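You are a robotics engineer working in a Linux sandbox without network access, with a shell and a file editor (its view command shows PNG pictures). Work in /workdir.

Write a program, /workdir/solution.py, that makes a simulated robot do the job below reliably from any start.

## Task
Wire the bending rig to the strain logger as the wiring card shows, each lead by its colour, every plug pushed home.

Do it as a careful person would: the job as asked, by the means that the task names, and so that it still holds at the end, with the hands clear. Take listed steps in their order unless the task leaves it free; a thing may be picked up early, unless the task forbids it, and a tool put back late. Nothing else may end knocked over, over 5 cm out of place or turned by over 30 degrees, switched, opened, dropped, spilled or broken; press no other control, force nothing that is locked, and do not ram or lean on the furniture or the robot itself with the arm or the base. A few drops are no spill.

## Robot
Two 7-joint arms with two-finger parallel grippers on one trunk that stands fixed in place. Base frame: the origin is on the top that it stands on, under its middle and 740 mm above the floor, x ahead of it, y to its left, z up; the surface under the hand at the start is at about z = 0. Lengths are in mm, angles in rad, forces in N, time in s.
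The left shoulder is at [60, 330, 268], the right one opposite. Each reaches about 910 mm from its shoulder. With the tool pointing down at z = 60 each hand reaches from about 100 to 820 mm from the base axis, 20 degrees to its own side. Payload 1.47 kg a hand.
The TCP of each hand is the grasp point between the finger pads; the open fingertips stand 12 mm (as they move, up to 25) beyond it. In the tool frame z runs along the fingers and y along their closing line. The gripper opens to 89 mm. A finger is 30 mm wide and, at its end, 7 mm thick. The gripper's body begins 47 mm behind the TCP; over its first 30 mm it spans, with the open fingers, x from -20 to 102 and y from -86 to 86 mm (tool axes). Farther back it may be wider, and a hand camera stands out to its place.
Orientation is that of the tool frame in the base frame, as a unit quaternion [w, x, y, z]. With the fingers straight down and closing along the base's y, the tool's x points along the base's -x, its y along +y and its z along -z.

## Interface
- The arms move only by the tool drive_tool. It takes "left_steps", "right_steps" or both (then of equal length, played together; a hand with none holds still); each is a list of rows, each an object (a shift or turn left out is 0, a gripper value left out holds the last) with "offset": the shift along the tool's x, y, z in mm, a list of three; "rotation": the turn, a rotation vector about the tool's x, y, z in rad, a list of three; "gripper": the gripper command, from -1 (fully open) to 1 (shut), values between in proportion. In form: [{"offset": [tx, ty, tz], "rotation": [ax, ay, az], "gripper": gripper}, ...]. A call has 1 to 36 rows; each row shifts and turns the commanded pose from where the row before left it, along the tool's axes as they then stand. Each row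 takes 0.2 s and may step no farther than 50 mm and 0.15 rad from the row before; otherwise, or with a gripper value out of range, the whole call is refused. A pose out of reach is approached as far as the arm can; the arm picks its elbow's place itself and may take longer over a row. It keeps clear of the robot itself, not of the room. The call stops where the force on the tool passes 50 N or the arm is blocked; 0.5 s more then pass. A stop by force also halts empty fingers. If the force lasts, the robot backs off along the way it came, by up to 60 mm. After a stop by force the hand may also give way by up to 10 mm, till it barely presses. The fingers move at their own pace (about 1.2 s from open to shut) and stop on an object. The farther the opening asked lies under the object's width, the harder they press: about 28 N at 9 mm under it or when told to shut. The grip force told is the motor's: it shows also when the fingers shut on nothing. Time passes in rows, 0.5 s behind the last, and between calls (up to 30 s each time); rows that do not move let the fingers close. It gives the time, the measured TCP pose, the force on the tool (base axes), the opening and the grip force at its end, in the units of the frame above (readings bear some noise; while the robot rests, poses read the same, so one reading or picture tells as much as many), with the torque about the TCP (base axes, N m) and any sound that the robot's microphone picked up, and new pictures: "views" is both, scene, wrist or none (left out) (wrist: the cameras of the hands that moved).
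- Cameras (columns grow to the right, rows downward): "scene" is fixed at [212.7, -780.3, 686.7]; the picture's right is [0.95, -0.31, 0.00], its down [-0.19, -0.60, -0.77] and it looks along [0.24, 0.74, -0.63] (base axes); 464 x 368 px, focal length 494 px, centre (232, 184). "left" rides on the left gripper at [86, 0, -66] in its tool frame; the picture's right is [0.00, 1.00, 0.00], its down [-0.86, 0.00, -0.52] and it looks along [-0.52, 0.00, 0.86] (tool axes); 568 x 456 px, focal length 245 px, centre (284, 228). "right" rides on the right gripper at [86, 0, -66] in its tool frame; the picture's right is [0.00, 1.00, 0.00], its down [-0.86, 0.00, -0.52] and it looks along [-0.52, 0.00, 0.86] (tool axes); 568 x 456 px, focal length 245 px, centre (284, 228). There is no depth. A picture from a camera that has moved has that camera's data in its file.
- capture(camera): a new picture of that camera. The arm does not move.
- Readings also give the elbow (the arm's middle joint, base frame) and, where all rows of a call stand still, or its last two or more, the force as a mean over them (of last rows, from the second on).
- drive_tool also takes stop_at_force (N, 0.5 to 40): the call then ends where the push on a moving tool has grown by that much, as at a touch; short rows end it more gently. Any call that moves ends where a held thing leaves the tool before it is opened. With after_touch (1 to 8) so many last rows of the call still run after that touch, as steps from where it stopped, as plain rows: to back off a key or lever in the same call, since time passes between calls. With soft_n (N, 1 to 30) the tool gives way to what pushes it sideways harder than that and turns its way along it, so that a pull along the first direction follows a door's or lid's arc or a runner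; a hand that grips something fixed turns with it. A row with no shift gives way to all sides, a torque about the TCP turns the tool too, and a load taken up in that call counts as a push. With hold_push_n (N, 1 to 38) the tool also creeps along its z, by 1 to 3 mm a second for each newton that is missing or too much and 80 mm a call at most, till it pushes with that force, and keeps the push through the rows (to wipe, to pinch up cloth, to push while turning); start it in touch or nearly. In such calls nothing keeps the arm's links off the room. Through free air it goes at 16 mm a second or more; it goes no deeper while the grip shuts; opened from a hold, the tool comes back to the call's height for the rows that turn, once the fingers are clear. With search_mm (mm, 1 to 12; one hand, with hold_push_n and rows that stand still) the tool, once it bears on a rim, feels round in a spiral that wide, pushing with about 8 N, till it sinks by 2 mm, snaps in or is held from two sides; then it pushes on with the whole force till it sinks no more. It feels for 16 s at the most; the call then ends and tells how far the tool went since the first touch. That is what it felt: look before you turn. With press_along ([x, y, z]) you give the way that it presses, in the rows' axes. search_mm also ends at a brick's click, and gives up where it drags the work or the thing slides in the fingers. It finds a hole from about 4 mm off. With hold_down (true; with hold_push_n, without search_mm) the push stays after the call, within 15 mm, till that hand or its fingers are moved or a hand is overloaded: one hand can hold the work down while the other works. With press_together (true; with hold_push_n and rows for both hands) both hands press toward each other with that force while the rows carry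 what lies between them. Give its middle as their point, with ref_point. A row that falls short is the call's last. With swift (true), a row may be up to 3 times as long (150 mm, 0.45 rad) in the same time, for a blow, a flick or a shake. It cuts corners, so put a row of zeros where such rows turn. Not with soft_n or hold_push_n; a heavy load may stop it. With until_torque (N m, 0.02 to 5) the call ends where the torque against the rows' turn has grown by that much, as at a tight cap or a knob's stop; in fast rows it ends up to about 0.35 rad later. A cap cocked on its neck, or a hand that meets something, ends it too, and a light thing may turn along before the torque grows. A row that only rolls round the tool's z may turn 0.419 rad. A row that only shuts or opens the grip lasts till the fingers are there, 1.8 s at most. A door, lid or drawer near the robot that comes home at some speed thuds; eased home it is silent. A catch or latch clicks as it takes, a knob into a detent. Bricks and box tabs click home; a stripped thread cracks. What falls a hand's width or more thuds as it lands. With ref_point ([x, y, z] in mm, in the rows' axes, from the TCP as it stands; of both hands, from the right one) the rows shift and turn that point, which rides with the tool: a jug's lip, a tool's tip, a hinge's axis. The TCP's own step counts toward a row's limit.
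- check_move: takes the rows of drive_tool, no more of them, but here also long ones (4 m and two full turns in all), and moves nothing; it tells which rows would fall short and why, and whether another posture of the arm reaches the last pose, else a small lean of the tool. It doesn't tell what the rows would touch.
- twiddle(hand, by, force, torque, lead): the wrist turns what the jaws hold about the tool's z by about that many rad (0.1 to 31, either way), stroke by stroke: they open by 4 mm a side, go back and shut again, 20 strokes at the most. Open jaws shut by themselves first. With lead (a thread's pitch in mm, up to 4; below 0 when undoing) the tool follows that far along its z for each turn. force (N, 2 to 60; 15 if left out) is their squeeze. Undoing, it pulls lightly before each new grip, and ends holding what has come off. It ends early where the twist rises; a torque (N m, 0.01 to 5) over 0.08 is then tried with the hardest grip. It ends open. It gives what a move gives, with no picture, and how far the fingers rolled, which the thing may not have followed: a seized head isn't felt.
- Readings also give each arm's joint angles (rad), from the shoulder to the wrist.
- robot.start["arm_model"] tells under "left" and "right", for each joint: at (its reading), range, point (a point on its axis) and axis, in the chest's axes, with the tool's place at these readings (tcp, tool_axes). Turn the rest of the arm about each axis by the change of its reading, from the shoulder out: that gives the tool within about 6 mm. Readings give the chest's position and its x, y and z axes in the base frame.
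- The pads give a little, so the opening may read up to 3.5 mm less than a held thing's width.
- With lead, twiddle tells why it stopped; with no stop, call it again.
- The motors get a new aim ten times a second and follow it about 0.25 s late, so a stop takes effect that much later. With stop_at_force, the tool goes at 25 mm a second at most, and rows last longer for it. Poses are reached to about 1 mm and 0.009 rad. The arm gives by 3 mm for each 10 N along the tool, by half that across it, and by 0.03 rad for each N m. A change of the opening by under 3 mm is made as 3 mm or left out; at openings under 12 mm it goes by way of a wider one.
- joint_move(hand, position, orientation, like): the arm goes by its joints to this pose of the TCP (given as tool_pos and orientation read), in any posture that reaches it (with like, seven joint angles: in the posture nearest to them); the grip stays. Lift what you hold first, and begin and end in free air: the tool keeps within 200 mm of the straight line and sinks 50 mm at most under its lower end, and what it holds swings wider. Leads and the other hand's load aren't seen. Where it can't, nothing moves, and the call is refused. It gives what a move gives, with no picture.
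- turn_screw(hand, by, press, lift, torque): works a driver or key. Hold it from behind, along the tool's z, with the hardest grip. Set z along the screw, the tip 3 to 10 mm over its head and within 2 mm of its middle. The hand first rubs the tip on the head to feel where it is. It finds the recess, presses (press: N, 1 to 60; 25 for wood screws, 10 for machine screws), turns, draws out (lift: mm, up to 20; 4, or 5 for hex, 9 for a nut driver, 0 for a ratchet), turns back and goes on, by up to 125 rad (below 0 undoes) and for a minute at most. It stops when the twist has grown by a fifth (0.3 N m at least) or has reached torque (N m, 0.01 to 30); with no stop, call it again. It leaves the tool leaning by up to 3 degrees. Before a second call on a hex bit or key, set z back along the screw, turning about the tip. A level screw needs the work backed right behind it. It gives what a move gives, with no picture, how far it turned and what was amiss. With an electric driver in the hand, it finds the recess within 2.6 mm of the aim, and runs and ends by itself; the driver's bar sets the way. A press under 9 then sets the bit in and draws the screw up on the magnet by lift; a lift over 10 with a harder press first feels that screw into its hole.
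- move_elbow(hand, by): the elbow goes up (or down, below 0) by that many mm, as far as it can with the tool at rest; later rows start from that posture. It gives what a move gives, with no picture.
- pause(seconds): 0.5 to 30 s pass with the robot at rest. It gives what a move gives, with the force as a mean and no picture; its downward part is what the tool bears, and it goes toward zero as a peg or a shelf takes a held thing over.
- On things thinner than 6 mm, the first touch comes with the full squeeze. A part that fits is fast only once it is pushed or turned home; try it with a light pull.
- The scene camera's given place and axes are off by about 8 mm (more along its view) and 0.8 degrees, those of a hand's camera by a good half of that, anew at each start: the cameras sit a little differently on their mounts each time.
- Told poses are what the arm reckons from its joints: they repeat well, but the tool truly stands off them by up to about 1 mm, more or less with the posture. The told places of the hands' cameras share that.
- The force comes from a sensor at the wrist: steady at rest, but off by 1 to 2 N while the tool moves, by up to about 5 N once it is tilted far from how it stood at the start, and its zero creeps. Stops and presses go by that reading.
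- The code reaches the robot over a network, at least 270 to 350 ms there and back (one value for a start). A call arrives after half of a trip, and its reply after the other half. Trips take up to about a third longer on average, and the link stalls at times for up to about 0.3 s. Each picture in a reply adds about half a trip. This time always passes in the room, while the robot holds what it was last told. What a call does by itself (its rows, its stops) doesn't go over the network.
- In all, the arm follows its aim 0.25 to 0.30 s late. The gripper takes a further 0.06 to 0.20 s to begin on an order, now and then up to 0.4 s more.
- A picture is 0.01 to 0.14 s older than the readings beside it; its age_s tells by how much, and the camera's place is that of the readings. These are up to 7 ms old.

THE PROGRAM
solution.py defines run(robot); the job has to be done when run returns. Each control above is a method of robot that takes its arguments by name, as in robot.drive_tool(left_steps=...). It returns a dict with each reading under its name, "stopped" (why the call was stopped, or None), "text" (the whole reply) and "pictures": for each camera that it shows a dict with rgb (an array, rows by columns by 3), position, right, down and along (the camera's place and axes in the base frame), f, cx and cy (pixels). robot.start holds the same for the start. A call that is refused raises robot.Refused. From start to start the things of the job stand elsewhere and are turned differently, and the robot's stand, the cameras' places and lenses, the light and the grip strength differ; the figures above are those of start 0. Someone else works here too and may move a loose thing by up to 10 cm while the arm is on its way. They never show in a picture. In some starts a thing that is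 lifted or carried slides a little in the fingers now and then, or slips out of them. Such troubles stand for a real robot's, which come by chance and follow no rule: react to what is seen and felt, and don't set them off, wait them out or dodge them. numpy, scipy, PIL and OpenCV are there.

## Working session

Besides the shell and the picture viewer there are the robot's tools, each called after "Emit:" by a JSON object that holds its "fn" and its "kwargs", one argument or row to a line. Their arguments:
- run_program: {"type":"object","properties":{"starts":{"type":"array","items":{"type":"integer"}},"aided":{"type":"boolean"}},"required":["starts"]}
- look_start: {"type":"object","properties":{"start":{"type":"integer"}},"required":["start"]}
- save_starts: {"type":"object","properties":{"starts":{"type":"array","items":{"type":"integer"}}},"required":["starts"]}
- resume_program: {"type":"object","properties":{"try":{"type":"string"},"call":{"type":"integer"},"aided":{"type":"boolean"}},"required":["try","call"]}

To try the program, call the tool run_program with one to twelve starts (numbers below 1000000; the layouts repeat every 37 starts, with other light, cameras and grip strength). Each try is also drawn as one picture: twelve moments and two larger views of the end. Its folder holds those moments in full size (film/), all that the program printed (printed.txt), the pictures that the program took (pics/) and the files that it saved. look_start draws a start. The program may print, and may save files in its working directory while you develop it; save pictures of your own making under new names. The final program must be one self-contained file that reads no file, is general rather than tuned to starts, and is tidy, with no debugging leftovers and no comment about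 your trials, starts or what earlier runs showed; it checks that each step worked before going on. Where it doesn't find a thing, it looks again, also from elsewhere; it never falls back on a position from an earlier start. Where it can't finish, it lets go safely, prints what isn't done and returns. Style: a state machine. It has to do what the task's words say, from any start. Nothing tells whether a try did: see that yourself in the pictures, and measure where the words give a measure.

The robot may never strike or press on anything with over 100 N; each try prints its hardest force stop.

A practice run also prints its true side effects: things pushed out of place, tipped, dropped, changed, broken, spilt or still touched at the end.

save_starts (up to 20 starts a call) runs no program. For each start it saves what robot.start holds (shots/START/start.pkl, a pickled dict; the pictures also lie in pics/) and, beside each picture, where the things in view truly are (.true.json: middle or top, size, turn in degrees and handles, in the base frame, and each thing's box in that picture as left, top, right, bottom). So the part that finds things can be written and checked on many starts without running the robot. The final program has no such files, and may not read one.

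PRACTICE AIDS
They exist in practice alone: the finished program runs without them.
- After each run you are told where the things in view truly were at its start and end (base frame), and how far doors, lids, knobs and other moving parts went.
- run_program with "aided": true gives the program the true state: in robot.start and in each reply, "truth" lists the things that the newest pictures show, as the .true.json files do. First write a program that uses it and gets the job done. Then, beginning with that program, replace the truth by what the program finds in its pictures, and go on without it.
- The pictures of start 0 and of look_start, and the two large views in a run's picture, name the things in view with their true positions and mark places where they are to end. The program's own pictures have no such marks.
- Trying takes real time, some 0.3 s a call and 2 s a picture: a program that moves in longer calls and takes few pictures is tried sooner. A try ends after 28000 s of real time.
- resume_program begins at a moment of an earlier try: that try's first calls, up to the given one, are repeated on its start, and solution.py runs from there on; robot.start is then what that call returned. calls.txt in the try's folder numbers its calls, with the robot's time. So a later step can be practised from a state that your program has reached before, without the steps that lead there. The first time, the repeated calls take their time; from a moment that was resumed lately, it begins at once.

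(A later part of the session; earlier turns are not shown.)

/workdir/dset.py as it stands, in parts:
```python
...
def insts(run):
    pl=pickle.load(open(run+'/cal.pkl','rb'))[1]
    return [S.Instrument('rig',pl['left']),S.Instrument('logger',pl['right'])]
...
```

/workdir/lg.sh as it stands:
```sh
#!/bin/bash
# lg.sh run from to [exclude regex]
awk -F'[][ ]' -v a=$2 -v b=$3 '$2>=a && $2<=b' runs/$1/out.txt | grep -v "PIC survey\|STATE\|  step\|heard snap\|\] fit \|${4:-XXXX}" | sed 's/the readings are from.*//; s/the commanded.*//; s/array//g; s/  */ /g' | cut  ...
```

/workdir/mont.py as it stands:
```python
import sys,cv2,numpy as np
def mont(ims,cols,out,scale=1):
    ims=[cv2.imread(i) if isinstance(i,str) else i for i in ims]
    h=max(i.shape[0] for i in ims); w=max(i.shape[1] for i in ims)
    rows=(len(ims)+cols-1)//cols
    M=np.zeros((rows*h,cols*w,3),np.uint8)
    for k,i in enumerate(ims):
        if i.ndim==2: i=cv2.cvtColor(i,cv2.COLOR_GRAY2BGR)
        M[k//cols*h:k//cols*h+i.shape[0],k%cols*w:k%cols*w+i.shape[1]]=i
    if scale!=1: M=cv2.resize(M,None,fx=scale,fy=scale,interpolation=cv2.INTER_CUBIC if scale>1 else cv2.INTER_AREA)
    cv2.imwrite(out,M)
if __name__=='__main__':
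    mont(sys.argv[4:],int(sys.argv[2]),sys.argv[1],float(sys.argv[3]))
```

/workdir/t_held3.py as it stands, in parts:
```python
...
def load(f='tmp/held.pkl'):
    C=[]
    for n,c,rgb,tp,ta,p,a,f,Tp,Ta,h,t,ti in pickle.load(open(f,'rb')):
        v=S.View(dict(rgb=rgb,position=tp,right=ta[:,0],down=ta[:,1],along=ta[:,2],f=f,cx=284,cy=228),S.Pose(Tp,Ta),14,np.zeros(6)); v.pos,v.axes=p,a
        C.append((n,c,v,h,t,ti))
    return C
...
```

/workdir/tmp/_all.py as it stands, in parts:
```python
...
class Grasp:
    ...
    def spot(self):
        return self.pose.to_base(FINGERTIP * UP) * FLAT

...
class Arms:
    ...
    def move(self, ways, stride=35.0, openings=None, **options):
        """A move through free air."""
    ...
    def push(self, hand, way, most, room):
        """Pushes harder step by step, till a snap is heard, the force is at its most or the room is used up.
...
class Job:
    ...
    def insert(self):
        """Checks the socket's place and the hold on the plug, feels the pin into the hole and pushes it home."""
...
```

```bash
cd /workdir && W=170 ./lg.sh 020_start13 580 730 'seen [wgb]\|seat\|PIC close.*, [0-9][0-9])\|gap \|INSERTED.*True\|search True\|PIC inspect\|PIC held\|tilt\|STEADY\|PIC press\|PRESSED\|FORCED\|elbow'; cat t_plan.py
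```

```text
[582 1199] seen red [(223, 290, 73, 85), (108, -217, -86, 65)]
[582 1199] seen orange [(167, 155, 89, 83), (149, -369, -90, 87)]
[582 1199] lead green covers [('white', 'right')]
[583 1199] choose green left ('left', 26, 0.0) 93.44
[584 1199] choose green right ('right', 26, 0.91) 152.2
[588 1212] down green left barrel cost 0.0 touched True off [ 0. -0.4 -0.2] [-0.4 0.1 1. ]
[594 1223] down green right barrel cost 0.0 touched True off [-0.1 -0.6 -0.1] [-0.8 0.3 -1.4]
[628 1298] seen red [(223, 289, 73, 85), (108, -218, -86, 67)]
[628 1298] seen orange [(167, 155, 83, 83), (149, -368, -89, 87)]
[628 1298] lead orange covers []
[629 1298] choose orange left ('left', 23, 3.76) 168.7
[640 1298] shift options orange left [('ends', 'l', 'l', 1.8, 4.4), ('cord', 'l', 'l', 2.7, 5.6)]
[644 1317] down orange left ends cost 1.3 touched False off [-0.5 -0.2 3.4] [ 0.1 -0.4 0.3]
[646 1320] STOP stopped in row 2 (left hand): the held thing left the tool; 
[655 1340] seen red [(223, 289, 72, 86), (109, -217, -85, 68)]
[655 1340] seen orange [(168, 155, 81, 79), (149, -368, -90, 87)]
[655 1340] lead orange covers []
[656 1340] choose orange left ('left', 23, 3.21) 167.64
[667 1340] shift options orange left [('ends', 'l', 'l', 3.8, 6.4), ('cord', 'l', 'l', 2.7, 5.7)]
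[671 1361] down orange left cord cost 2.74 touched True off [0.1 0.2 0.3] [-0.2 -0.5 0.3]
[674 1365] shift by [-42. -72.7 0. ] from [142.6 -94.9 26.4] lift 14.0
[682 1381] INTERRUPTED ['left hand out of reach, approached as far as the arm can: row 1 (row 1: the arm would meet the other arm; short by 25.0 mm and 0.0 rad)']
[684 1383] INTERRUPTED ['left hand out of reach, approached as far as the arm can: row 1 (row 1: the arm would meet the other arm; short by 25.0 mm and 0.0 rad)']
[686 1386] INTERRUPTED ['left hand out of reach, approached as far as the arm can: row 1 (row 1: the arm would meet the other arm; short by 25.0 mm and 0.0 rad)']
[688 1388] INTERRUPTED ['left hand out of reach, approached as far as the arm can: row 1 (row 1: the arm would meet the other arm; short by 25.0 mm and 0.0 rad)']
[690 1390] INTERRUPTED ['left hand out of reach, approached as far as the arm can: row 1 (row 1: the arm would meet the other arm; short by 25.0 mm and 0.0 rad)']
[692 1392] INTERRUPTED ['left hand out of reach, approached as far as the arm can: row 1 (row 1: the arm would meet the other arm; short by 25.0 mm and 0.0 rad)']
[694 1394] INTERRUPTED ['left hand out of reach, approached as far as the arm can: row 1 (row 1: the arm would meet the other arm; short by 25.0 mm and 0.0 rad)']
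[696 1396] INTERRUPTED ['left hand out of reach, approached as far as the arm can: row 1 (row 1: the arm would meet the other arm; short by 25.0 mm and 0.0 rad)']
[698 1398] INTERRUPTED ['left hand out of reach, approached as far as the arm can: row 1 (row 1: the arm would meet the other arm; short by 25.0 mm and 0.0 rad)']
[700 1400] INTERRUPTED ['left hand out of reach, approached as far as the arm can: row 1 (row 1: the arm would meet the other arm; short by 25.0 mm and 0.0 rad)']
[702 1402] INTERRUPTED ['left hand out of reach, approached as far as the arm can: row 1 (row 1: the arm would meet the other arm; short by 25.0 mm and 0.0 rad)']
[704 1405] INTERRUPTED ['left hand out of reach, approached as far as the arm can: row 1 (row 1: the arm would meet the other arm; short by 25.0 mm and 0.0 rad)']
[706 1407] INTERRUPTED ['left hand out of reach, approached as far as the arm can: row 1 (row 1: the arm would meet the other arm; short by 25.0 mm and 0.0 rad)']
[708 1409] INTERRUPTED ['left hand out of reach, approached as far as the arm can: row 1 (row 1: the arm would meet the other arm; short by 25.0 mm and 0.0 rad)']
[710 1411] INTERRUPTED ['left hand out of reach, approached as far as the arm can: row 1 (row 1: the arm would meet the other arm; short by 25.0 mm and 0.0 rad)']
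[712 1413] INTERRUPTED ['left hand out of reach, approached as far as the arm can: row 1 (row 1: the arm would meet the other arm; short by 25.0 mm and 0.0 rad)']
[714 1415] INTERRUPTED ['left hand out of reach, approached as far as the arm can: row 1 (row 1: the arm would meet the other arm; short by 25.0 mm and 0.0 rad)']
[716 1418] INTERRUPTED ['left hand out of reach, approached as far as the arm can: row 1 (row 1: the arm would meet the other arm; short by 25.0 mm and 0.0 rad)']
[718 1420] INTERRUPTED ['left hand out of reach, approached as far as the arm can: row 1 (row 1: the arm would meet the other arm; short by 25.0 mm and 0.0 rad)']
[720 1422] INTERRUPTED ['left hand out of reach, approached as far as the arm can: row 1 (row 1: the arm would meet the other arm; short by 25.0 mm and 0.0 rad)']
[722 1424] INTERRUPTED ['left hand out of reach, approached as far as the arm can: row 1 (row 1: the arm would meet the other arm; short by 25.0 mm and 0.0 rad)']
[724 1426] INTERRUPTED ['left hand out of reach, approached as far as the arm can: row 1 (row 1: the arm would meet the other arm; short by 25.0 mm and 0.0 rad)']
[726 1428] INTERRUPTED ['left hand out of reach, approached as far as the arm can: row 1 (row 1: the arm would meet the other arm; short by 25.0 mm and 0.0 rad)']
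[728 1430] INTERRUPTED ['left hand out of reach, approached as far as the arm can: row 1 (row 1: the arm would meet the other arm; short by 25.0 mm and 0.0 rad)']
[728 1430] END real 1836 cpu 73
# offline: run CHOOSE on recorded surveys.  t_plan.py run[:nth survey] ...
from dset import *
from mont import mont
from top import COL
import time
W={'green':(0,1),'red':(1,0),'yellow':(2,3),'blue':(3,2),'white':(4,5),'orange':(5,4)}
class R: 
    Refused=KeyError
def groups(run):
    G=[]
    for v in views(run):
        if v['tag'].startswith('survey'):
            if not G or v['k']-G[-1][-1]['k']>3 or len(G[-1])%2==0 and v['view'].tool.pos[2]>275: G.append([])
            G[-1].append(v)
    return G
def job_at(run,g):
    r=R(); r.start=log(run)[g[-1]['k']-2][2]; j=S.Job(r); b=j.bench
    b.instruments=dict(zip(S.HANDS,insts(run)))
    b.ends=[S.End(c,b.instruments[h],s,h) for c in W for h,s in zip(S.HANDS,W[c])]
    for l in open(run+'/out.txt'):
        if 'INSERTED' in l and int(l[1:].split()[0])<g[0]['k']:
            for e in b.ends:
                if [e.colour,e.hand]==l.split()[3:5]: e.socketed=e.home=True
    it=iter([v['view'] for v in g]*2); j.travel=lambda *a:None; j.arms.raise_elbow=lambda h:None; j.arms.look=lambda h:next(it); j.check_instruments=lambda:None
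    j.first_in_reach=lambda gs:gs[0] if gs else None
    j.survey(); return j
def topview(V):
    y,x=np.meshgrid(np.arange(520,-520,-2.),np.arange(560,60,-2.)); g=np.dstack([x,y,0*x+5])
    a,b=[v.sample(v.rgb,g) for v in V[:2]]
    return (255*(np.where((y>0)[...,None],a,b)[...,::-1]/255)**.8).astype(np.uint8).copy()
P=lambda p:(int((520-p[1])/2),int((560-p[0])/2))
if __name__=='__main__':
    ims=[]
    for a in sys.argv[1:]:
        run,n=(a+':0').split(':')[:2]; run='runs/'+run
        g=groups(run)[int(n)]; j=job_at(run,g); out=[]
        S.trace=lambda *a:out.append(' '.join(str(round(v,1) if isinstance(v,float) else v) for v in a)); t=time.time()
        st=j.choose(); S.trace=lambda *a:None
        im=topview(j.bench.views)
        for p in j.bench.arch(j.colour): cv2.circle(im,P(p),1,COL[j.colour],-1)
        for gr in j.chosen:
            cv2.circle(im,P(gr.spot),9,(255,0,255),1)
            if st.name=='SHIFT':
                mv,c=j.best_shift(gr); cv2.arrowedLine(im,P(gr.spot),P(gr.spot+mv),(255,0,255),1)
                for e in j.bench.lead(gr.end.colour):
                    if e.plug: cv2.circle(im,P(j.bench.outcomes(e.plug,gr.spot,mv[None])[0][0]),4,(255,255,0),1)
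        print(a,st.name,'%.1fs'%(time.time()-t),' | '.join(out).replace("'",''))
        cv2.putText(im,a,(4,16),0,.5,(0,255,255),1); ims.append(im)
    mont(ims,3,'tmp/m.png',1)
```

View /workdir/runs/020_start13/film.png

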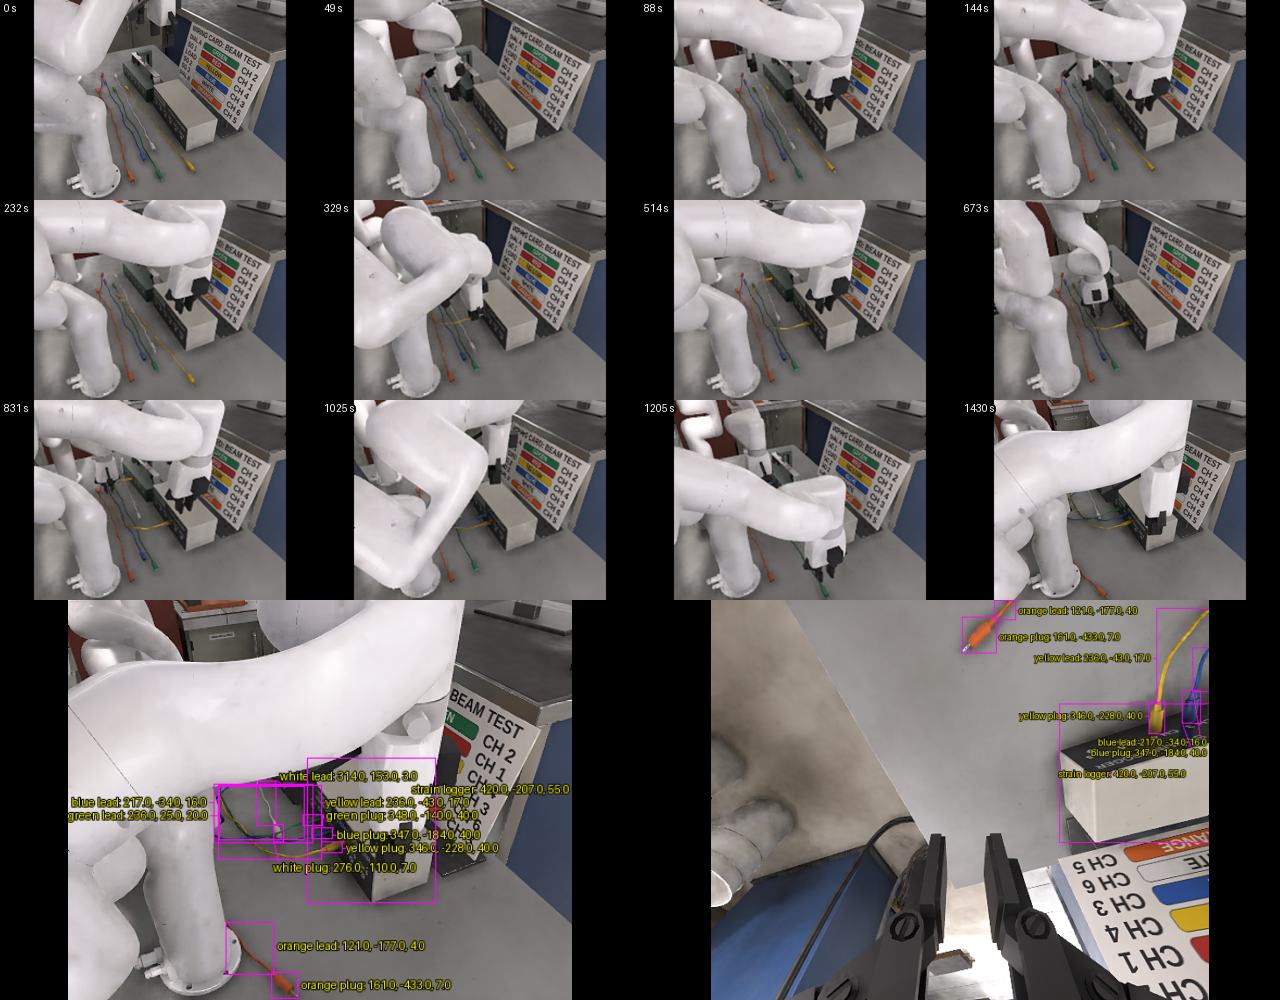

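```bash
cd /workdir
cat top.py | head -40; ls shots | wc -l; cat parts/30_plugs.py | sed -n 1,232p | grep -n 'def \|^class '
```

```text
# top-down drawing helpers
from dset import *
COL={'red':(0,0,220),'orange':(0,130,255),'yellow':(0,200,220),'green':(0,160,0),'blue':(220,60,0),'white':(150,150,150)}
SC=.28
def px(p): return (int((600-p[1])*SC),int((660-p[0])*SC))
def canvas(I,label=''):
    im=np.full((int(680*SC),int(1200*SC),3),255,np.uint8)
    for i in I:
        c=i.corners()[0][[0,2,6,4]]
        cv2.fillConvexPoly(im,np.array([px(p) for p in c]),(80,140,80) if i.kind=='rig' else (60,60,60))
    for s in (1,-1): cv2.circle(im,px((60,330*s)),int(63*SC),(200,200,200),-1); cv2.circle(im,px((60,330*s)),int(180*SC),(220,220,220),1)
    cv2.putText(im,label,(2,14),0,.5,(0,0,0),1); cv2.rectangle(im,(0,0),im.shape[1::-1],(0,0,0),1)
    return im
if __name__=='__main__':
    from mont import mont
    T=pickle.load(open('tmp/layouts.pkl','rb')); ims=[]
    for s in range(27):
        r=glob.glob('runs/01[09]_start%d/cal.pkl'%s)
        if not r: continue
        I=insts(r[-1][:-8]); im=canvas(I,str(s))
        for t in T[s]:
            if 'lead' in t['name']:
                a,b=np.array(t['corners'][0]),np.array(t['corners'][2]); u=S.unit(b-a); c=COL[t['name'].split()[0]]
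                cv2.line(im,px(a),px(b),c,1); cv2.line(im,px(a-10*u),px(a-40*u),c,3); cv2.line(im,px(b+10*u),px(b+40*u),c,3)
        ims.append(im); print(s,[(i.place*[1,1,57.3]).round() for i in I])
    mont(ims,4,'tmp/m.png',1)
27
9:def colour_maps(rgb):
27:class Plug:
34:    def yaw(self):
37:    def along(self, distance):
40:    def distance(self, points):
47:    def corners(self):
53:def outline_probes(step):
70:def plug_evidence(view, colour, centres, axes, step):
83:def outline_merit(view, colour, centres, axes, step=None):
89:def climb(merit, start, steps, rounds):
102:def follow_cord(view, colour, plug, length):
126:def pin_evidence(view, plug):
138:def lying_plugs(view, colour, solids, middle, reach):
154:    def merit(trials, step=None):
177:def distinct(plugs):
185:def rim_merit(view, centres, axes, step=0.8):
201:def plug_colour(view, plug):
208:def socketed_plug(view, colour, seat):
217:def held_plug(view, expected):
219:    def placed(trials):
223:    def merit(trials, step=0.8):
```

```bash
cd /workdir && cat parts/20_view.py
```

```text
# ---------------------------------------------------------------- pictures

class View:
    """A picture of a hand camera. mount is that camera's error: shift and turn in its own axes."""

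    def __init__(self, picture, tool, opening, mount):
        self.rgb = np.asarray(picture["rgb"], np.float32)
        self.told_pos = np.asarray(picture["position"], float)
        self.told_axes = np.column_stack([picture[k] for k in ("right", "down", "along")])
        self.focal = picture["f"]
        self.centre = np.array([picture["cx"], picture["cy"]]) - 0.5
        self.tool, self.opening = tool, opening
        self.set_mount(mount)

    @cached_property
    def colours(self):
        return colour_maps(self.rgb)

    @cached_property
    def other_leads(self):
        """For each colour, 1 where the picture shows a lead of any other colour."""
        masks = {colour: self.colours[colour] > 0.17 for colour in HUES}
        masks["white"] = cv2.morphologyEx(self.colours["white"], cv2.MORPH_TOPHAT, disc(5)) > 0.11
        return {colour: np.any([masks[other] for other in COLOURS if other != colour], axis=0).astype(np.float32)
                for colour in COLOURS}

    @cached_property
    def shade(self):
        return np.sqrt(self.rgb.mean(axis=2) + 4)

    @cached_property
    def logs(self):
        return blur(np.log(self.rgb + 15), 0.6)

    def set_mount(self, mount):
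        self.pos = self.told_pos + self.told_axes @ mount[:3]
        self.axes = self.told_axes @ turn(mount[3:])

    def project(self, points):
        q = (points - self.pos) @ self.axes
        return q[..., :2] / np.maximum(q[..., 2:], 1.0) * self.focal + self.centre

    def grain(self, point):
        """The size of a pixel at that point."""
        return max((point - self.pos) @ self.axes[:, 2], 1.0) / self.focal

    def within(self, pixels):
        return ((pixels >= 0) & (pixels <= np.array(self.rgb.shape[1::-1]) - 1)).all(axis=-1)

    def ray(self, pixels):
        flat = (np.asarray(pixels, float) - self.centre) / self.focal
        return np.concatenate([flat, np.ones_like(flat[..., :1])], axis=-1) @ self.axes.T

    def sample(self, image, points):
        return read_pixels(image, self.project(points))

    def cover(self, solids, margin):
        """Mask of the pixels that convex solids, given by their corners, take up."""
        mask = np.zeros(self.rgb.shape[:2], np.uint8)
        for corners in solids:
            depth = (corners - self.pos) @ self.axes[:, 2] - 8.0
            ahead, behind = np.flatnonzero(depth > 0), np.flatnonzero(depth <= 0)
            if len(ahead):
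                cuts = [corners[i] + (corners[j] - corners[i]) * depth[i] / (depth[i] - depth[j])
                        for i in ahead for j in behind]
                outline = self.project(np.array([*corners[ahead], *cuts]))
                cv2.fillConvexPoly(mask, cv2.convexHull(np.round(outline).astype(np.int32)), 1)
        return cv2.dilate(mask, disc(margin)) > 0

    @cached_property
    def unhidden(self):
        """1 where the hand itself does not fill the picture."""
        solids = [self.tool.to_base(list(itertools.product(*zip(low, high))))
                  for low, high in gripper_blocks(self.opening)[:-2]]
        return (~self.cover(solids, 1)).astype(np.float32)


def disc(radius):
    return cv2.getStructuringElement(cv2.MORPH_ELLIPSE, (2 * radius + 1, 2 * radius + 1))


def blur(image, sigma):
    return cv2.GaussianBlur(image, (0, 0), sigma)


def read_pixels(image, pixels):
    """Bilinear samples, 0 outside the picture."""
    shape = pixels.shape[:-1]
    grid = np.clip(pixels, -9, 9999).astype(np.float32).reshape(shape[0] if shape else 1, -1, 2)
    return cv2.remap(image, grid, None, cv2.INTER_LINEAR).reshape(shape + image.shape[2:])


def peaks(score, radius, floor, most):
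    """Rows and columns of the highest local maxima, the best first."""
    rows, cols = np.nonzero((score >= cv2.dilate(score, disc(radius))) & (score > floor))
    order = np.argsort(-score[rows, cols])[:most]
    return rows[order], cols[order]


def summit(before, top, after):
    """Offset of a parabola's top from the middle one of three samples."""
    return 0.5 * (before - after) / min(before - 2 * top + after, -1e-9)


# ---------------------------------------------------------------- sockets

PATCH_GRAIN = 0.25


def ring_candidates(view):
    """Places at socket height that look like a bright ring on a dark upright front."""
    x, y = np.meshgrid(np.arange(280.0, 720.0), view.pos[1] + np.arange(-420.0, 420.0), indexing="ij")
    grid = np.dstack([x, y, np.full_like(x, SOCKET_HEIGHT)])

    def circle(radius):
        return np.array([view.sample(view.shade, grid + radius * np.array([0, np.cos(a), np.sin(a)]))
                         for a in np.arange(10) * np.pi / 5])

    ring, around, hole = circle(4.6), circle(9.6), view.sample(view.shade, grid)
    rise = ring.mean(axis=0) - around.mean(axis=0)
    score = rise / (np.abs(rise) + ring.std(axis=0) + around.std(axis=0) + 0.6)
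    score *= np.clip(0.75 + (ring.mean(axis=0) - hole) / (np.abs(rise) + 0.3), 0.3, 1)
    score *= (view.sample(view.unhidden, grid) > 0.99) & (around.min(axis=0) > 1.9)
    rows, cols = peaks(score.astype(np.float32), 5, 0.25, 70)
    return grid[rows, cols, :2], score[rows, cols]


def socket_rows(view):
    """Rows of evenly pitched rings, as (score of each ring, place), the best first."""
    spots, scores = ring_candidates(view)
    found = []
    for a, b in itertools.permutations(range(len(spots)), 2):
        span = spots[b] - spots[a]
        count = round(np.hypot(*span) / SOCKET_PITCH)
        if not 0 < count < SOCKETS or -span[1] < 1.2 * abs(span[0]):
            continue
        step = span / count
        if abs(np.hypot(*step) / SOCKET_PITCH - 1) > 0.07:
            continue
        for first in range(SOCKETS - count):
            row = spots[a] + np.outer(np.arange(SOCKETS) - first, step)
            miss = np.linalg.norm(row[:, None] - spots, axis=2)
            found.append(((scores * np.exp(-(miss / 4) ** 2)).max(axis=1),
                          np.r_[row.mean(axis=0), np.arctan2(step[0], -step[1])]))
    return sorted(found, key=lambda row: -row[0].sum())


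def front_greenness(view, place):
    """The rig's front is green, the logger's black."""
    front = Instrument("", place).point(0, *np.meshgrid(np.arange(-125, 126, 5), np.arange(8, 30, 4)))
    red, green, blue = np.median(view.sample(view.rgb, front), axis=(0, 1)) + 2
    return green / (0.65 * red + 0.35 * blue)


def front_patch(instrument, index, height, shape):
    """A grid of points on the front, as a picture of that shape, centred over or on a socket."""
    down, right = (np.indices(shape) - (np.array(shape)[:, None, None] - 1) / 2) * PATCH_GRAIN
    return instrument.point(0, instrument.socket_offset(index) - right, height - down)


def locate_mark(view, instrument, index, height, model, reach):
    """The pixel of a ring or label, sought within reach of where it should be; None if unseen."""
    margin = int(reach / PATCH_GRAIN)
    patch = view.sample(view.shade, front_patch(instrument, index, height, np.add(model.shape, 2 * margin)))
    match = cv2.matchTemplate(patch, model, cv2.TM_CCOEFF_NORMED)
    row, col = np.unravel_index(match.argmax(), match.shape)
    if match.max() < 0.75 or not (0 < row < 2 * margin and 0 < col < 2 * margin):
        return None
    right = (col + summit(*match[row, col - 1:col + 2]) - margin) * PATCH_GRAIN
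    down = (row + summit(*match[row - 1:row + 2, col]) - margin) * PATCH_GRAIN
    tall, wide = 0.37 * PATCH_GRAIN * np.array(model.shape)
    points = instrument.point(0, instrument.socket_offset(index) - right + np.array([0, -wide, wide, 0, 0]),
                              height - down + np.array([0, 0, 0, -tall, tall]))
    return view.project(points[0]) if view.sample(view.unhidden, points).min() > 0.99 else None


def sightings(view, instrument, height, models, reach):
    seen = [(index, locate_mark(view, instrument, index, height, model, reach)) for index, model in models.items()]
    return [(view, index, height, pixel) for index, pixel in seen if pixel is not None]


def ring_sightings(view, instrument, indices, reach):
    radius = np.hypot(*np.indices((77, 77)) - 38) * PATCH_GRAIN
    ring = ((radius > HOLE_RADIUS) & (radius < RING_RADIUS)).astype(np.float32)
    models = {index: blur(ring, 0.8 * view.grain(instrument.socket(index)) / PATCH_GRAIN) for index in indices}
    return sightings(view, instrument, SOCKET_HEIGHT, models, reach)


def label_sightings(view, instrument, reach):
    return sightings(view, instrument, LABEL_HEIGHT, dict(enumerate(instrument.labels)), reach)


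def label_pictures(views, instrument):
    """The print over each socket, as the mean of the views that show it whole."""
    sums = np.zeros((SOCKETS, 69, 173), np.float32)
    for view, index in itertools.product(views, range(SOCKETS)):
        points = front_patch(instrument, index, LABEL_HEIGHT, sums.shape[1:])
        if view.sample(view.unhidden, points).min() > 0.99:
            frame = view.project(points[[0, 0, -1, -1], [0, -1, -1, 0]]).astype(np.float32)
            sums[index] += view.sample(view.shade, points) * (cv2.contourArea(frame) / 1000) ** 2
    return sums


def sighting_misses(seen, place):
    trial = Instrument("", place)
    return np.concatenate([view.project(trial.point(0, trial.socket_offset(index), height)) - pixel
                           for view, index, height, pixel in seen])


def calibrate(seen, instrument, mount):
    """Camera mount and instrument place that explain all sightings, and the typical miss in pixels."""
    spread = np.r_[[5.0] * 3, [deg(0.5)] * 3]
    views = {sighting[0] for sighting in seen}

    def misses(v):
        for view in views:
            view.set_mount(v[:6] * spread)
        return sighting_misses(seen, v[6:])

    fit = least_squares(lambda v: np.r_[misses(v) / 0.5, v[:6]], np.r_[mount / spread, instrument.place],
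                        loss="soft_l1", x_scale=np.r_[np.ones(8), 0.01])
    return fit.x[:6] * spread, fit.x[6:], np.abs(misses(fit.x)).mean()


def track(view, instrument, free):
    """Corrects an instrument's place from its labels and free rings; False if they are not there."""
    seen = label_sightings(view, instrument, 10) + ring_sightings(view, instrument, free, 10)
    if len(seen) < 2:
        return False
    spread = np.array([5.0, 5.0, deg(1.5)])
    fit = least_squares(lambda v: np.r_[sighting_misses(seen, instrument.place + v * spread) / 0.5, v],
                        np.zeros(3), loss="soft_l1")
    place = instrument.place + fit.x * spread
    if np.median(np.abs(sighting_misses(seen, place))) > 1.0:
        return False
    instrument.place = place
    return True


def relocate(view, instrument, free):
    """Finds an instrument that has been moved, by its row of labels; False if they are not there."""
    row = np.hstack([cv2.resize((label - label.mean()) / (label.std() + 1e-6), (int(SOCKET_PITCH), 17),
                                interpolation=cv2.INTER_AREA) for label in instrument.labels])
    left, height = np.meshgrid(np.arange(271.5, -272, -1), LABEL_HEIGHT + np.arange(8, -9, -1))

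    def along_front(place, depth):
        trial = Instrument("", place)
        points = trial.point(depth, left, height)
        strip = view.sample(view.shade, points)
        strip = (blur(strip, 1) - blur(strip, 6)) * (view.sample(view.unhidden, points) > 0.99)
        match = cv2.matchTemplate(np.tanh(strip), row, cv2.TM_CCORR)[0]
        middle = trial.point(depth, left[0, match.argmax()] - (row.shape[1] - 1) / 2, 0)
        return match.max(), *middle[:2], trial.yaw

    rough = max(along_front(instrument.place + [0, 0, yaw], depth)
                for yaw in deg(np.arange(-30, 31, 2)) for depth in np.arange(-120, 121, 3))
    moved = Instrument(instrument.kind, np.array(rough[1:]), instrument.labels)
    if not (track(view, moved, free) and track(view, moved, free)):
        return False
    moved.place = np.array(along_front(moved.place, 0)[1:])     # the rough fit may be one socket off
    if len(label_sightings(view, moved, 4)) < 2 or not track(view, moved, free):
        return False
    instrument.place = moved.place
    return True
```

```bash
cd /workdir && cat > tmp/q1.py <<'E'
import sys; sys.path.insert(0,'.')
from dset import *
T=pickle.load(open('tmp/layouts.pkl','rb'))
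for s in range(27):
    r=sorted(glob.glob('runs/0[12][09]_start%d/cal.pkl'%s))
    L={t['name'].split()[0]:t for t in T[s] if 'lead' in t['name']}
    I=insts(r[-1][:-8]) if r else None
    o=[]
    for c in ('red','orange','blue','green','white','yellow'):
        t=L.get(c)
        if t:
            a,b=np.array(t['corners'][0]),np.array(t['corners'][2]); 
            if a[1]>b[1]: a,b=b,a
            m=(a+b)/2; o.append('%s %d,%d,%d'%(c[0],m[0],m[1],np.degrees(np.arctan2(a[0]-b[0],b[1]-a[1]))))
    print(s,' '.join('%d,%d,%d'%tuple(i.place*[1,1,57.3]) for i in I) if I else '-','|',' '.join(o))
E
python3 tmp/q1.py; sed -n 1,52p parts/30_plugs.py; sed -n 183,232p parts/30_plugs.py
```

```text
0 458,158,0 435,-162,-3 | r 221,2,0 o 260,-12,0 b 305,-39,0 g 332,32,0 w 371,-27,0 y 412,5,-2
1 480,202,-3 476,-116,-2 | r 170,-58,-5 o 265,94,-2 b 285,-32,-3 g 401,132,13 w 408,-21,-3 y 403,-18,6
2 468,156,14 458,-165,6 | r 187,-48,-2 o 274,-75,3 b 317,-43,2 g 399,78,4 w 366,8,0 y 408,-3,-2
3 432,267,1 404,-52,-11 | r 179,181,0 o 194,28,-3 b 254,91,0 g 371,-7,0 w 314,60,-1 y 350,100,0
4 500,112,1 465,-210,0 | r 240,19,-6 o 211,-105,5 b 312,-41,-1 g 337,-133,1 w 403,-179,6 y 435,15,0
5 448,150,0 451,-156,-1 | r 200,-47,-3 o 311,86,-10 b 296,-20,0 g 335,-13,0 w 382,-90,6 y 329,-119,-15
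6 429,64,9 401,-247,-3 | r 167,-138,2 o 218,-111,-1 b 329,-206,-8 g 282,-112,0 w 355,-33,4 y 371,-115,-1
7 496,213,2 440,-93,-4 | r 253,125,-4 o 212,-16,-12 b 311,94,-1 g 331,-56,-14 w 434,155,-13 y 435,-62,-8
8 476,118,-2 469,-207,2 | r 252,52,-9 o 300,39,-9 b 297,-56,0 g 287,-160,-12 w 403,9,3 y 394,-175,-8
9 471,216,-6 460,-101,-4 | r 247,114,-16 o 231,42,-6 b 220,-60,13 g 376,-72,9 w 357,45,-3 y 402,70,0
10 458,167,8 462,-142,0 | r 149,-92,9 o 212,-47,3 b 336,95,-11 g 332,-10,0 w 343,2,6 y 406,-10,-1
11 408,109,-3 424,-216,4 | r 199,49,-5 o 196,-70,0 b 262,-27,0 g 355,42,5 w 315,-32,0 y 364,-71,-1
12 486,111,4 457,-209,-8 | r 216,-84,2 o 222,-30,-11 b 368,-202,-15 g 297,-137,-8 w 380,-82,0 y 432,-45,-4
13 338,113,2 360,-205,-1 | r 160,37,-13 o 157,-106,-2 b 216,-47,0 g 237,-133,-1 w 271,-22,-2 y 319,-153,4
14 452,145,5 446,-177,2 | r 157,-68,3 o 263,-37,3 b 336,-103,6 g 332,-12,0 w 368,8,0 y 400,0,0
15 - | r 235,0,13 o 230,79,-6 b 296,80,0 g 333,141,0 w 366,108,0 y 402,63,0
16 452,162,-10 448,-156,-5 | r 244,76,-3 o 192,-128,10 b 298,-75,1 g 362,81,-6 w 375,-88,0 y 407,0,0
17 - | r 264,-115,14 o 279,15,-2 b 365,-139,15 g 394,-116,-8 w 351,-22,0 y 407,20,0
18 - | r 253,34,-6 o 210,-180,4 b 254,-60,11 g 363,-183,5 w 427,-11,2 y 367,-140,-5
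19 475,198,2 449,-118,-4 | r 169,-17,5 o 269,55,-6 b 230,-43,5 g 409,-67,-7 w 409,128,-10 y 402,56,0
20 - | r 162,-50,-2 o 256,27,4 b 313,-102,3 g 352,-87,4 w 348,8,-3 y 398,27,0
21 - | r 185,-63,3 o 239,-201,-1 b 241,-217,8 g 332,-112,0 w 366,-92,0 y 400,-100,0
22 - | r 294,127,-11 o 206,-19,3 b 303,-71,-1 g 335,20,0 w 366,8,0 y 400,0,0
23 - | r 222,47,-6 o 188,-38,-7 b 249,-171,2 g 247,-144,-8 w 311,-70,-5 y 319,-29,8
24 478,147,2 474,-166,0 | r 208,-81,5 o 235,28,3 b 313,43,0 g 341,-90,0 w 351,20,-2 y 424,-8,2
25 - | r 173,-8,-1 o 249,5,-7 b 316,9,-2 g 372,-107,-13 w 371,-13,1 y 406,3,-2
26 450,154,-1 467,-162,0 | r 218,-100,-3 o 223,-30,7 b 303,-10,0 g 332,-129,0 w 415,-118,-1 y 405,23,-1


# ---------------------------------------------------------------- plugs and cords

HUES = {"red": (-25, 10.5), "orange": (10.5, 34), "yellow": (34, 85), "green": (110, 175), "blue": (195, 255)}
COLOURS = (*HUES, "white")


def colour_maps(rgb):
    """For each lead colour a picture in which that colour stands out bright."""
    rgb = blur(rgb, 0.5) + 3
    level = rgb.mean(axis=2)
    light = 0.45 * np.log(level + 10) - 0.2 * np.log(285 - level)
    tint = rgb / level[..., None]
    greyish = (np.ptp(tint, axis=2) < 0.3) & (level > 60) & (level < 235)
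    if greyish.any():
        rgb = rgb / np.median(tint[greyish], axis=0)
    hue = (cv2.cvtColor(rgb / 255, cv2.COLOR_RGB2HSV)[..., 0] + 60) % 360 - 60
    strength = np.ptp(rgb, axis=2) / (rgb.max(axis=2) + 40)
    maps = {colour: strength * ((hue > low) & (hue <= high)) for colour, (low, high) in HUES.items()}
    plain = cv2.erode(((strength < 0.13) & (level > 50)).astype(np.float32), disc(1))
    filling = (blur(light * plain, 4) + 1e-3 * light) / (blur(plain, 4) + 1e-3)
    return {**maps, "white": np.where(plain > 0, light, np.minimum(filling, light + 0.25) - 0.02)}


@dataclass
class Plug:
    """The middle of a plug's barrel and the way that its pin points."""
    centre: np.ndarray
    axis: np.ndarray
    score: float = 0.0

    @property
    def yaw(self):
        return np.arctan2(self.axis[1], self.axis[0])

    def along(self, distance):
        return self.centre + np.multiply.outer(distance, self.axis)

    def distance(self, points):
        along = (points - self.centre) @ self.axis
        radial = np.linalg.norm(points - self.along(along), axis=-1)
        q = np.stack([along, radial], axis=-1)
        return np.minimum(block_distance(q, (-BARREL_END, -99), (BARREL_END, PLUG_RADIUS)),
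                          block_distance(q, (-BOOT_END, -99), (PIN_TIP, 3)))

    def corners(self):
        across = leftward(self.yaw)
        return np.array([self.along(a) + b * across + c * np.cross(self.axis, across)
                         for a, b, c in itertools.product((-BOOT_END, BARREL_END), (-8, 8), (-8, 8))])




def rim_merit(view, centres, axes, step=0.8):
    """How well edges in the picture match the rims of barrel and boot, for supposed plugs seen from behind."""
    top, flanks = np.linspace(-75, 75, 16), np.r_[np.linspace(95, 135, 8), np.linspace(-135, -95, 8)]
    angles = deg([top, top, flanks, top, top])[..., None]
    stations = np.array([BARREL_END, -BARREL_END, -BARREL_END, -BARREL_END, -BOOT_END])[:, None, None]
    radii = np.array([7, 6.9, 6.35, 4.6, 3])[:, None, None]
    centres, axes = centres[:, None, None], axes[..., None, None, :]
    sideways = unit(np.cross(axes, centres - view.pos))
    facing = np.cross(axes, sideways)
    rim, onward = (view.project(centres + stations * axes + radii * (np.sin(a) * sideways + np.cos(a) * facing))
                   for a in (angles, angles + 0.01))
    normal = unit(onward - rim)[..., ::-1] * [step, -step]
    edge = np.linalg.norm(read_pixels(view.logs, rim + normal) - read_pixels(view.logs, rim - normal), axis=-1)
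    return (edge / (edge + 0.3)).mean(axis=2) @ [0.3, 0.2, 0.25, 0.12, 0.13]


def plug_colour(view, plug):
    """The colour of a plug, from the well-lit ends of its barrel and boot."""
    points = plug.along(np.array([-25.0, -23.0, 11.0, 13.0])) + np.outer([2, 2, 6, 6], UP)
    shares = {colour: view.sample(view.colours[colour], points).mean() for colour in HUES}
    return max(shares, key=shares.get) if max(shares.values()) > 0.13 else "white"


def socketed_plug(view, colour, seat):
    """The plug in a socket, which stands out from its seat if it is not home; None if there is none."""
    gaps, aside = (grid.ravel() for grid in np.meshgrid(np.arange(-3, 12, 0.25), np.arange(-1.5, 2, 0.5)))
    centres = seat.along(-gaps) + np.outer(aside, leftward(seat.yaw))
    centre = centres[rim_merit(view, centres, seat.axis).argmax()]
    score = plug_evidence(view, colour, centre[None], seat.axis[None], 1.2)[0, :8].mean()
    return Plug(centre, seat.axis, score) if score > 0.3 else None


def held_plug(view, expected):
    """The plug between the fingers, in the tool frame; it may have slid or tipped since it was taken."""
    def placed(trials):
        pitch = trials[..., 3]
        return trials[..., :3], np.stack([-np.cos(pitch), 0 * pitch, np.sin(pitch)], axis=-1)

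    def merit(trials, step=0.8):
        centres, axes = placed(trials)
        strain = np.log1p(((trials - start) / [1.5, 1, 1.5, deg(4)]) ** 2).sum(axis=1)
        return rim_merit(view, view.tool.to_base(centres), axes @ view.tool.axes.T, step) - 0.012 * strain

    start = np.r_[expected.centre, np.arcsin(expected.axis[2])]
    trials = start + list(itertools.product(np.arange(-15, 16, 1.5), [0], range(-6, 6), deg(range(-15, 25, 3))))
    rough = trials[np.argsort(-merit(trials, 1.2))[:8]]
    best, score = max((climb(merit, trial, (0.7, 0.4, 0.5, deg(2)), 25) for trial in rough), key=lambda fit: fit[1])
    return Plug(*placed(best), score)
```

```bash
cd /workdir && sed -n 100,124p parts/30_plugs.py; cat shifts.py; nproc; python3 shifts.py 020 | head -30
```

```text
def follow_cord(view, colour, plug, length):
    """Points along the cord that leaves a lying plug, and how clearly it shows at each."""
    stride, bends = 6.0, deg([0, -7, 7, -15, 15])
    ways = plug.along(np.array([[-BOOT_END]]))
    shown, yaws, totals = np.zeros((1, 0)), np.array([plug.yaw + np.pi]), np.zeros(1)
    for count in range(int(length / stride)):
        parent = np.repeat(np.arange(len(ways)), len(bends))
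        bend = np.tile(bends, len(ways))
        yaws = yaws[parent] + bend
        points = ways[parent, -1] + stride * heading(yaws)
        points[:, 2] = max(PLUG_RADIUS - 0.5 * count, CORD_RADIUS + 1)
        sideways = unit(np.cross(heading(yaws), points - view.pos)) * (CORD_RADIUS + 1.5 * view.grain(points[0]))
        pixels = view.project(points[:, None] + sideways[:, None] * np.array([[0], [1], [-1]]))
        values = read_pixels(view.colours[colour], pixels)
        ridge = np.maximum(values[:, 0] - values[:, 1:].max(axis=1), 0)
        ridge = np.where(view.within(pixels).all(axis=1), ridge / (ridge + 0.05), 0.3)
        totals = totals[parent] + ridge - 1.5 * bend ** 2
        keep = np.argsort(-totals)[:40]
        ways = np.concatenate([ways[parent], points[:, None]], axis=1)[keep]
        shown = np.column_stack([shown[parent], ridge])[keep]
        yaws, totals = yaws[keep], totals[keep]
    return ways[0, 1:], shown[0]

from dset import *
D=[]
for run in sorted(glob.glob('runs/%s_start*'%sys.argv[1])):
    L=log(run); lines=open(run+'/out.txt').read().split('\n'); last=None
    def plugs(ks,col):
        P=[]
        for k in ks:
            if 0<=k<len(L) and L[k][0]=='capture':
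                for t in L[k][2].get('truth') or []:
                    if t['name']==col+' plug' and not any(np.linalg.norm(np.subtract(t['centre'],p))<40 for p in P): P.append(np.array(t['centre']))
        return P
    for l in lines:
        m=re.match(r'\[(\d+) \d+\] down (\w+) (\w+) (\w+)',l)
        if m: last=m
        m=re.match(r'\[(\d+) \d+\] shift by',l)
        if m:
            k=int(m[1]); col,h,kind=last[2],last[3],last[4]
            p0=pose(L[k][2],h).pos
            k2=k+1
            while k2<len(L) and not (L[k2][0]=='drive_tool' and 'gripper' in L[k2][1].get(h+'_steps',[{}])[0]): k2+=1
            if k2>=len(L): continue
            p1=pose(L[k2][2],h).pos
            B=plugs(range(k,k-22,-1),col)[:2]; A=plugs(range(k2,k2+10),col)[:2]
            if len(B)==2 and len(A)==2:
                B.sort(key=lambda p:-p[1]); A.sort(key=lambda p:-p[1])
                D.append((run,k,col,kind,p0,p1,B,A))
pickle.dump(D,open('tmp/shifts_%s.pkl'%sys.argv[1],'wb'))
np.set_printoptions(precision=0)
for run,k,col,kind,p0,p1,B,A in D:
    o=[]
    for b,a in sorted(zip(B,A),key=lambda x:np.linalg.norm(x[0]-p0)):
        far=max(B,key=lambda q:np.linalg.norm(q-p0))
        u=S.unit((b-p0)*[1,1,0]) if np.linalg.norm((b-p0)[:2])>30 else S.unit((b-far)*[1,1,0]); n=np.cross(S.UP,u)*-np.sign(u[1])
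        o.append('d%3.0f mv(%4.0f,%4.0f)->(%4.0f,%4.0f) z%2.0f'%(np.linalg.norm((b-p0)[:2]),(p1-p0)@u,(p1-p0)@n,(a-b)@u,(a-b)@n,a[2]))
    print(run[14:],k,col[:2],kind,' | '.join(o))
2
10 72 ye ends d  3 mv(  65, -67)->(  65, -68) z 7 | d528 mv( -65, -67)->( -71,  -2) z 7
10 98 ye ends d  0 mv( -17,-138)->( -15,-139) z 7 | d528 mv(  17,-138)->( -16,   0) z 7
10 161 bl ends d  1 mv(   2, -23)->(   4, -23) z 7 | d515 mv(  -2, -23)->(   2,  -1) z 7
10 241 wh ends d  5 mv(  23,  -8)->(  24, -10) z 7 | d526 mv( -23,  -7)->( -21,  -0) z 7
10 497 re ends d 12 mv(  53,  66)->(  54,  65) z 7 | d528 mv( -55,  65)->( -59,  -1) z 7
11 68 gr ends d  6 mv( 128, -94)->( 130, -96) z 7 | d529 mv(-129, -92)->(-138, -13) z 7
11 89 ye ends d  2 mv( 105, -60)->( 105, -60) z 7 | d525 mv(-105, -60)->(-105,  -4) z 7
11 160 wh ends d  6 mv( -23,  -6)->( -22,  -6) z 7 | d529 mv(  24,  -6)->(  22,   0) z 7
11 184 wh ends d  2 mv(  23,   7)->(  24,   7) z 7 | d528 mv( -23,   7)->( -24,   0) z 7
11 365 re ends d  6 mv(  32,  45)->(  32,  44) z 7 | d527 mv( -32,  44)->( -33,   2) z 7
13 68 gr ends d  2 mv(  32,   8)->(  32,   7) z 7 | d528 mv( -32,   8)->( -33,   0) z 7
13 90 ye ends d  3 mv( -11, -53)->( -10, -60) z 8 | d527 mv(  11, -53)->(   2,  -1) z 7
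13 114 ye ends d  4 mv(  34, -28)->(  34, -30) z 7 | d524 mv( -35, -28)->( -31,  -4) z 7
13 140 ye ends d  2 mv(  13, -31)->(  14, -30) z 7 | d528 mv( -13, -31)->( -15,  -2) z 7
13 232 wh ends d  3 mv(  95,  -4)->(  94,  -3) z 7 | d528 mv( -95,  -4)->( -95,  -0) z 7
13 256 wh ends d  2 mv(  68,  66)->(  68,  64) z 7 | d527 mv( -68,  66)->( -72,   1) z 7
13 313 wh ends d  3 mv(  24,   3)->(  24,   3) z 7 | d527 mv( -24,   3)->( -23,  -1) z 7
13 370 wh ends d  1 mv(  16,  19)->(  17,  19) z 7 | d529 mv( -16,  19)->( -19,  -1) z 7
13 393 wh ends d  4 mv(  24,   5)->(  24,   6) z 7 | d526 mv( -24,   5)->( -25,  -5) z 7
13 415 bl cord d 87 mv(  31,  31)->(  32,  15) z 7 | d442 mv( -31,  31)->( -32,   1) z 7
13 438 bl ends d  6 mv( 181,   8)->( 182,   8) z 7 | d528 mv(-181,   6)->(-181,   0) z 7
13 541 gr ends d  8 mv(  37,  40)->(  37,  40) z 7 | d528 mv( -37,  39)->( -39,  -1) z 7
13 568 gr cord d 75 mv( -84,  -1)->( -84,  -3) z 7 | d454 mv(  84,  -3)->(  82,  -1) z 7
14 67 ye ends d  3 mv(  72, -41)->(  72, -41) z 7 | d527 mv( -72, -41)->( -74,  -1) z 7
14 90 ye ends d  1 mv(  -7, -82)->(  -4, -83) z 7 | d528 mv(   6, -82)->(  -4,  -1) z 7
14 114 ye ends d  7 mv( -20, -12)->( -19, -13) z 7 | d526 mv(  20, -12)->(  17,  -1) z 7
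14 232 gr ends d  2 mv(  33,  -8)->(  34,  -9) z 7 | d528 mv( -33,  -8)->( -34,  -0) z 7
14 405 re ends d 13 mv( 130, 151)->( 131, 152) z 7 | d529 mv(-134, 148)->(-152,  11) z 7
2 67 gr ends d  7 mv( 132, -46)->( 133, -47) z 7 | d523 mv(-133, -44)->(-131,   1) z 7
2 89 gr ends d  1 mv(  -0, -24)->(  -0, -31) z 8 | d528 mv(   0, -24)->(  -3,  -2) z 7
```

```bash
cd /workdir && cat > rod.py <<'E'
# quasi-static elastic rod on a table (planner tests only)
import numpy as np
N=28; SEG=20.4   # nodes 0..N, plug middles at nodes 1 and N-1
class Rod:
    EI=9e4
    def __init__(s,a,b,rng=None):   # a,b plug middles
        u=(b-a)[:2]; t=np.arctan2(u[1],u[0]); s.th=np.full(N,t)
        if rng is not None: s.th[3:-3]+=0.07*np.sin(np.arange(N-6)*rng.uniform(.5,1.1)+rng.uniform(0,6))
        s.rest=np.diff(s.th); s.p0=np.zeros(2); P=s.pts(); s.p0=(a+b)[:2]/2-(P[1]+P[-2])/2
    def pts(s): return s.p0+np.r_[[[0,0]],np.cumsum(SEG*np.c_[np.cos(s.th),np.sin(s.th)],0)]
    def drag(s,spot,move,push=None,stiffgrip=True):
        k=int(np.argmin(np.linalg.norm(s.pts()-spot[:2],axis=1))); n=int(np.linalg.norm(move)/8)+1
        w=np.full(N+1,SEG); w[[1,N-1]]*=9; w[max(k-2,0):k+3]*=.05
        K=np.full(N-1,s.EI/SEG); K[[0,-1]]*=100
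        D=np.zeros((N-1,N+2)); D[:,2:]=np.diff(np.eye(N),axis=0); start=s.pts()[k].copy()
        for i in range(n):
            P=s.pts(); J=np.zeros((N+1,2,N+2)); J[:,0,0]=J[:,1,1]=1
            J[:,:,2:]=np.tril(np.ones((N+1,N)),-1)[:,None,:]*SEG*np.array([-np.sin(s.th),np.cos(s.th)])
            A=D.T@(K[:,None]*D); b=-D.T@(K*(np.diff(s.th)-s.rest)); g=start+move[:2]*(i+1)/n-P[k]
            A+=1e5*J[k].T@J[k]; b+=1e5*J[k].T@g; A[2+min(k,N-1),2+min(k,N-1)]+=1e8
            if push:
                for j,nrm,d in push(P):
                    r=nrm@J[j]; A+=200*np.outer(r,r); b+=200*r*d
            sp=np.full(N+1,4.); J2=J.reshape(-1,N+2)
            for _ in range(7):
                x=np.linalg.solve(A+J2.T@(np.repeat(w/sp,2)[:,None]*J2),b); sp=np.linalg.norm(J@x,axis=1)+.03
            s.p0=s.p0+x[:2]; s.th=s.th+x[2:]
if __name__=='__main__':
    import pickle
    Dd=pickle.load(open('tmp/shifts_020.pkl','rb'))+pickle.load(open('tmp/shifts_019.pkl','rb'))
    for EI in (1e4,3e4,1e5,3e5,1e6,3e6):
        Rod.EI=EI; E=[]
        for run,k,col,kind,p0,p1,B,A in Dd:
            if np.linalg.norm(B[0]-B[1])<515: continue
            r=Rod(B[0],B[1],np.random.default_rng(1)); q=r.pts(); r.drag(p0,p1-p0); P=r.pts()
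            E+=[np.linalg.norm(P[j]-q[j]-(a-b)[:2]) for j,a,b in zip((1,-2),A,B)]
        print(EI,len(E),np.percentile(E,[50,80,90,100]).round(1))
E
OMP_NUM_THREADS=1 python3 rod.py
```

```text
10000.0 188 [ 16.9  67.6 133.5 419.7]
30000.0 188 [ 12.4  47.2 100.  368.8]
100000.0 188 [  8.   29.1  60.7 392. ]
300000.0 188 [  2.7   8.1  17.7 108.3]
1000000.0 188 [ 2.5  6.9  9.8 58.8]
3000000.0 188 [ 2.4  7.7 12.2 62.1]
```

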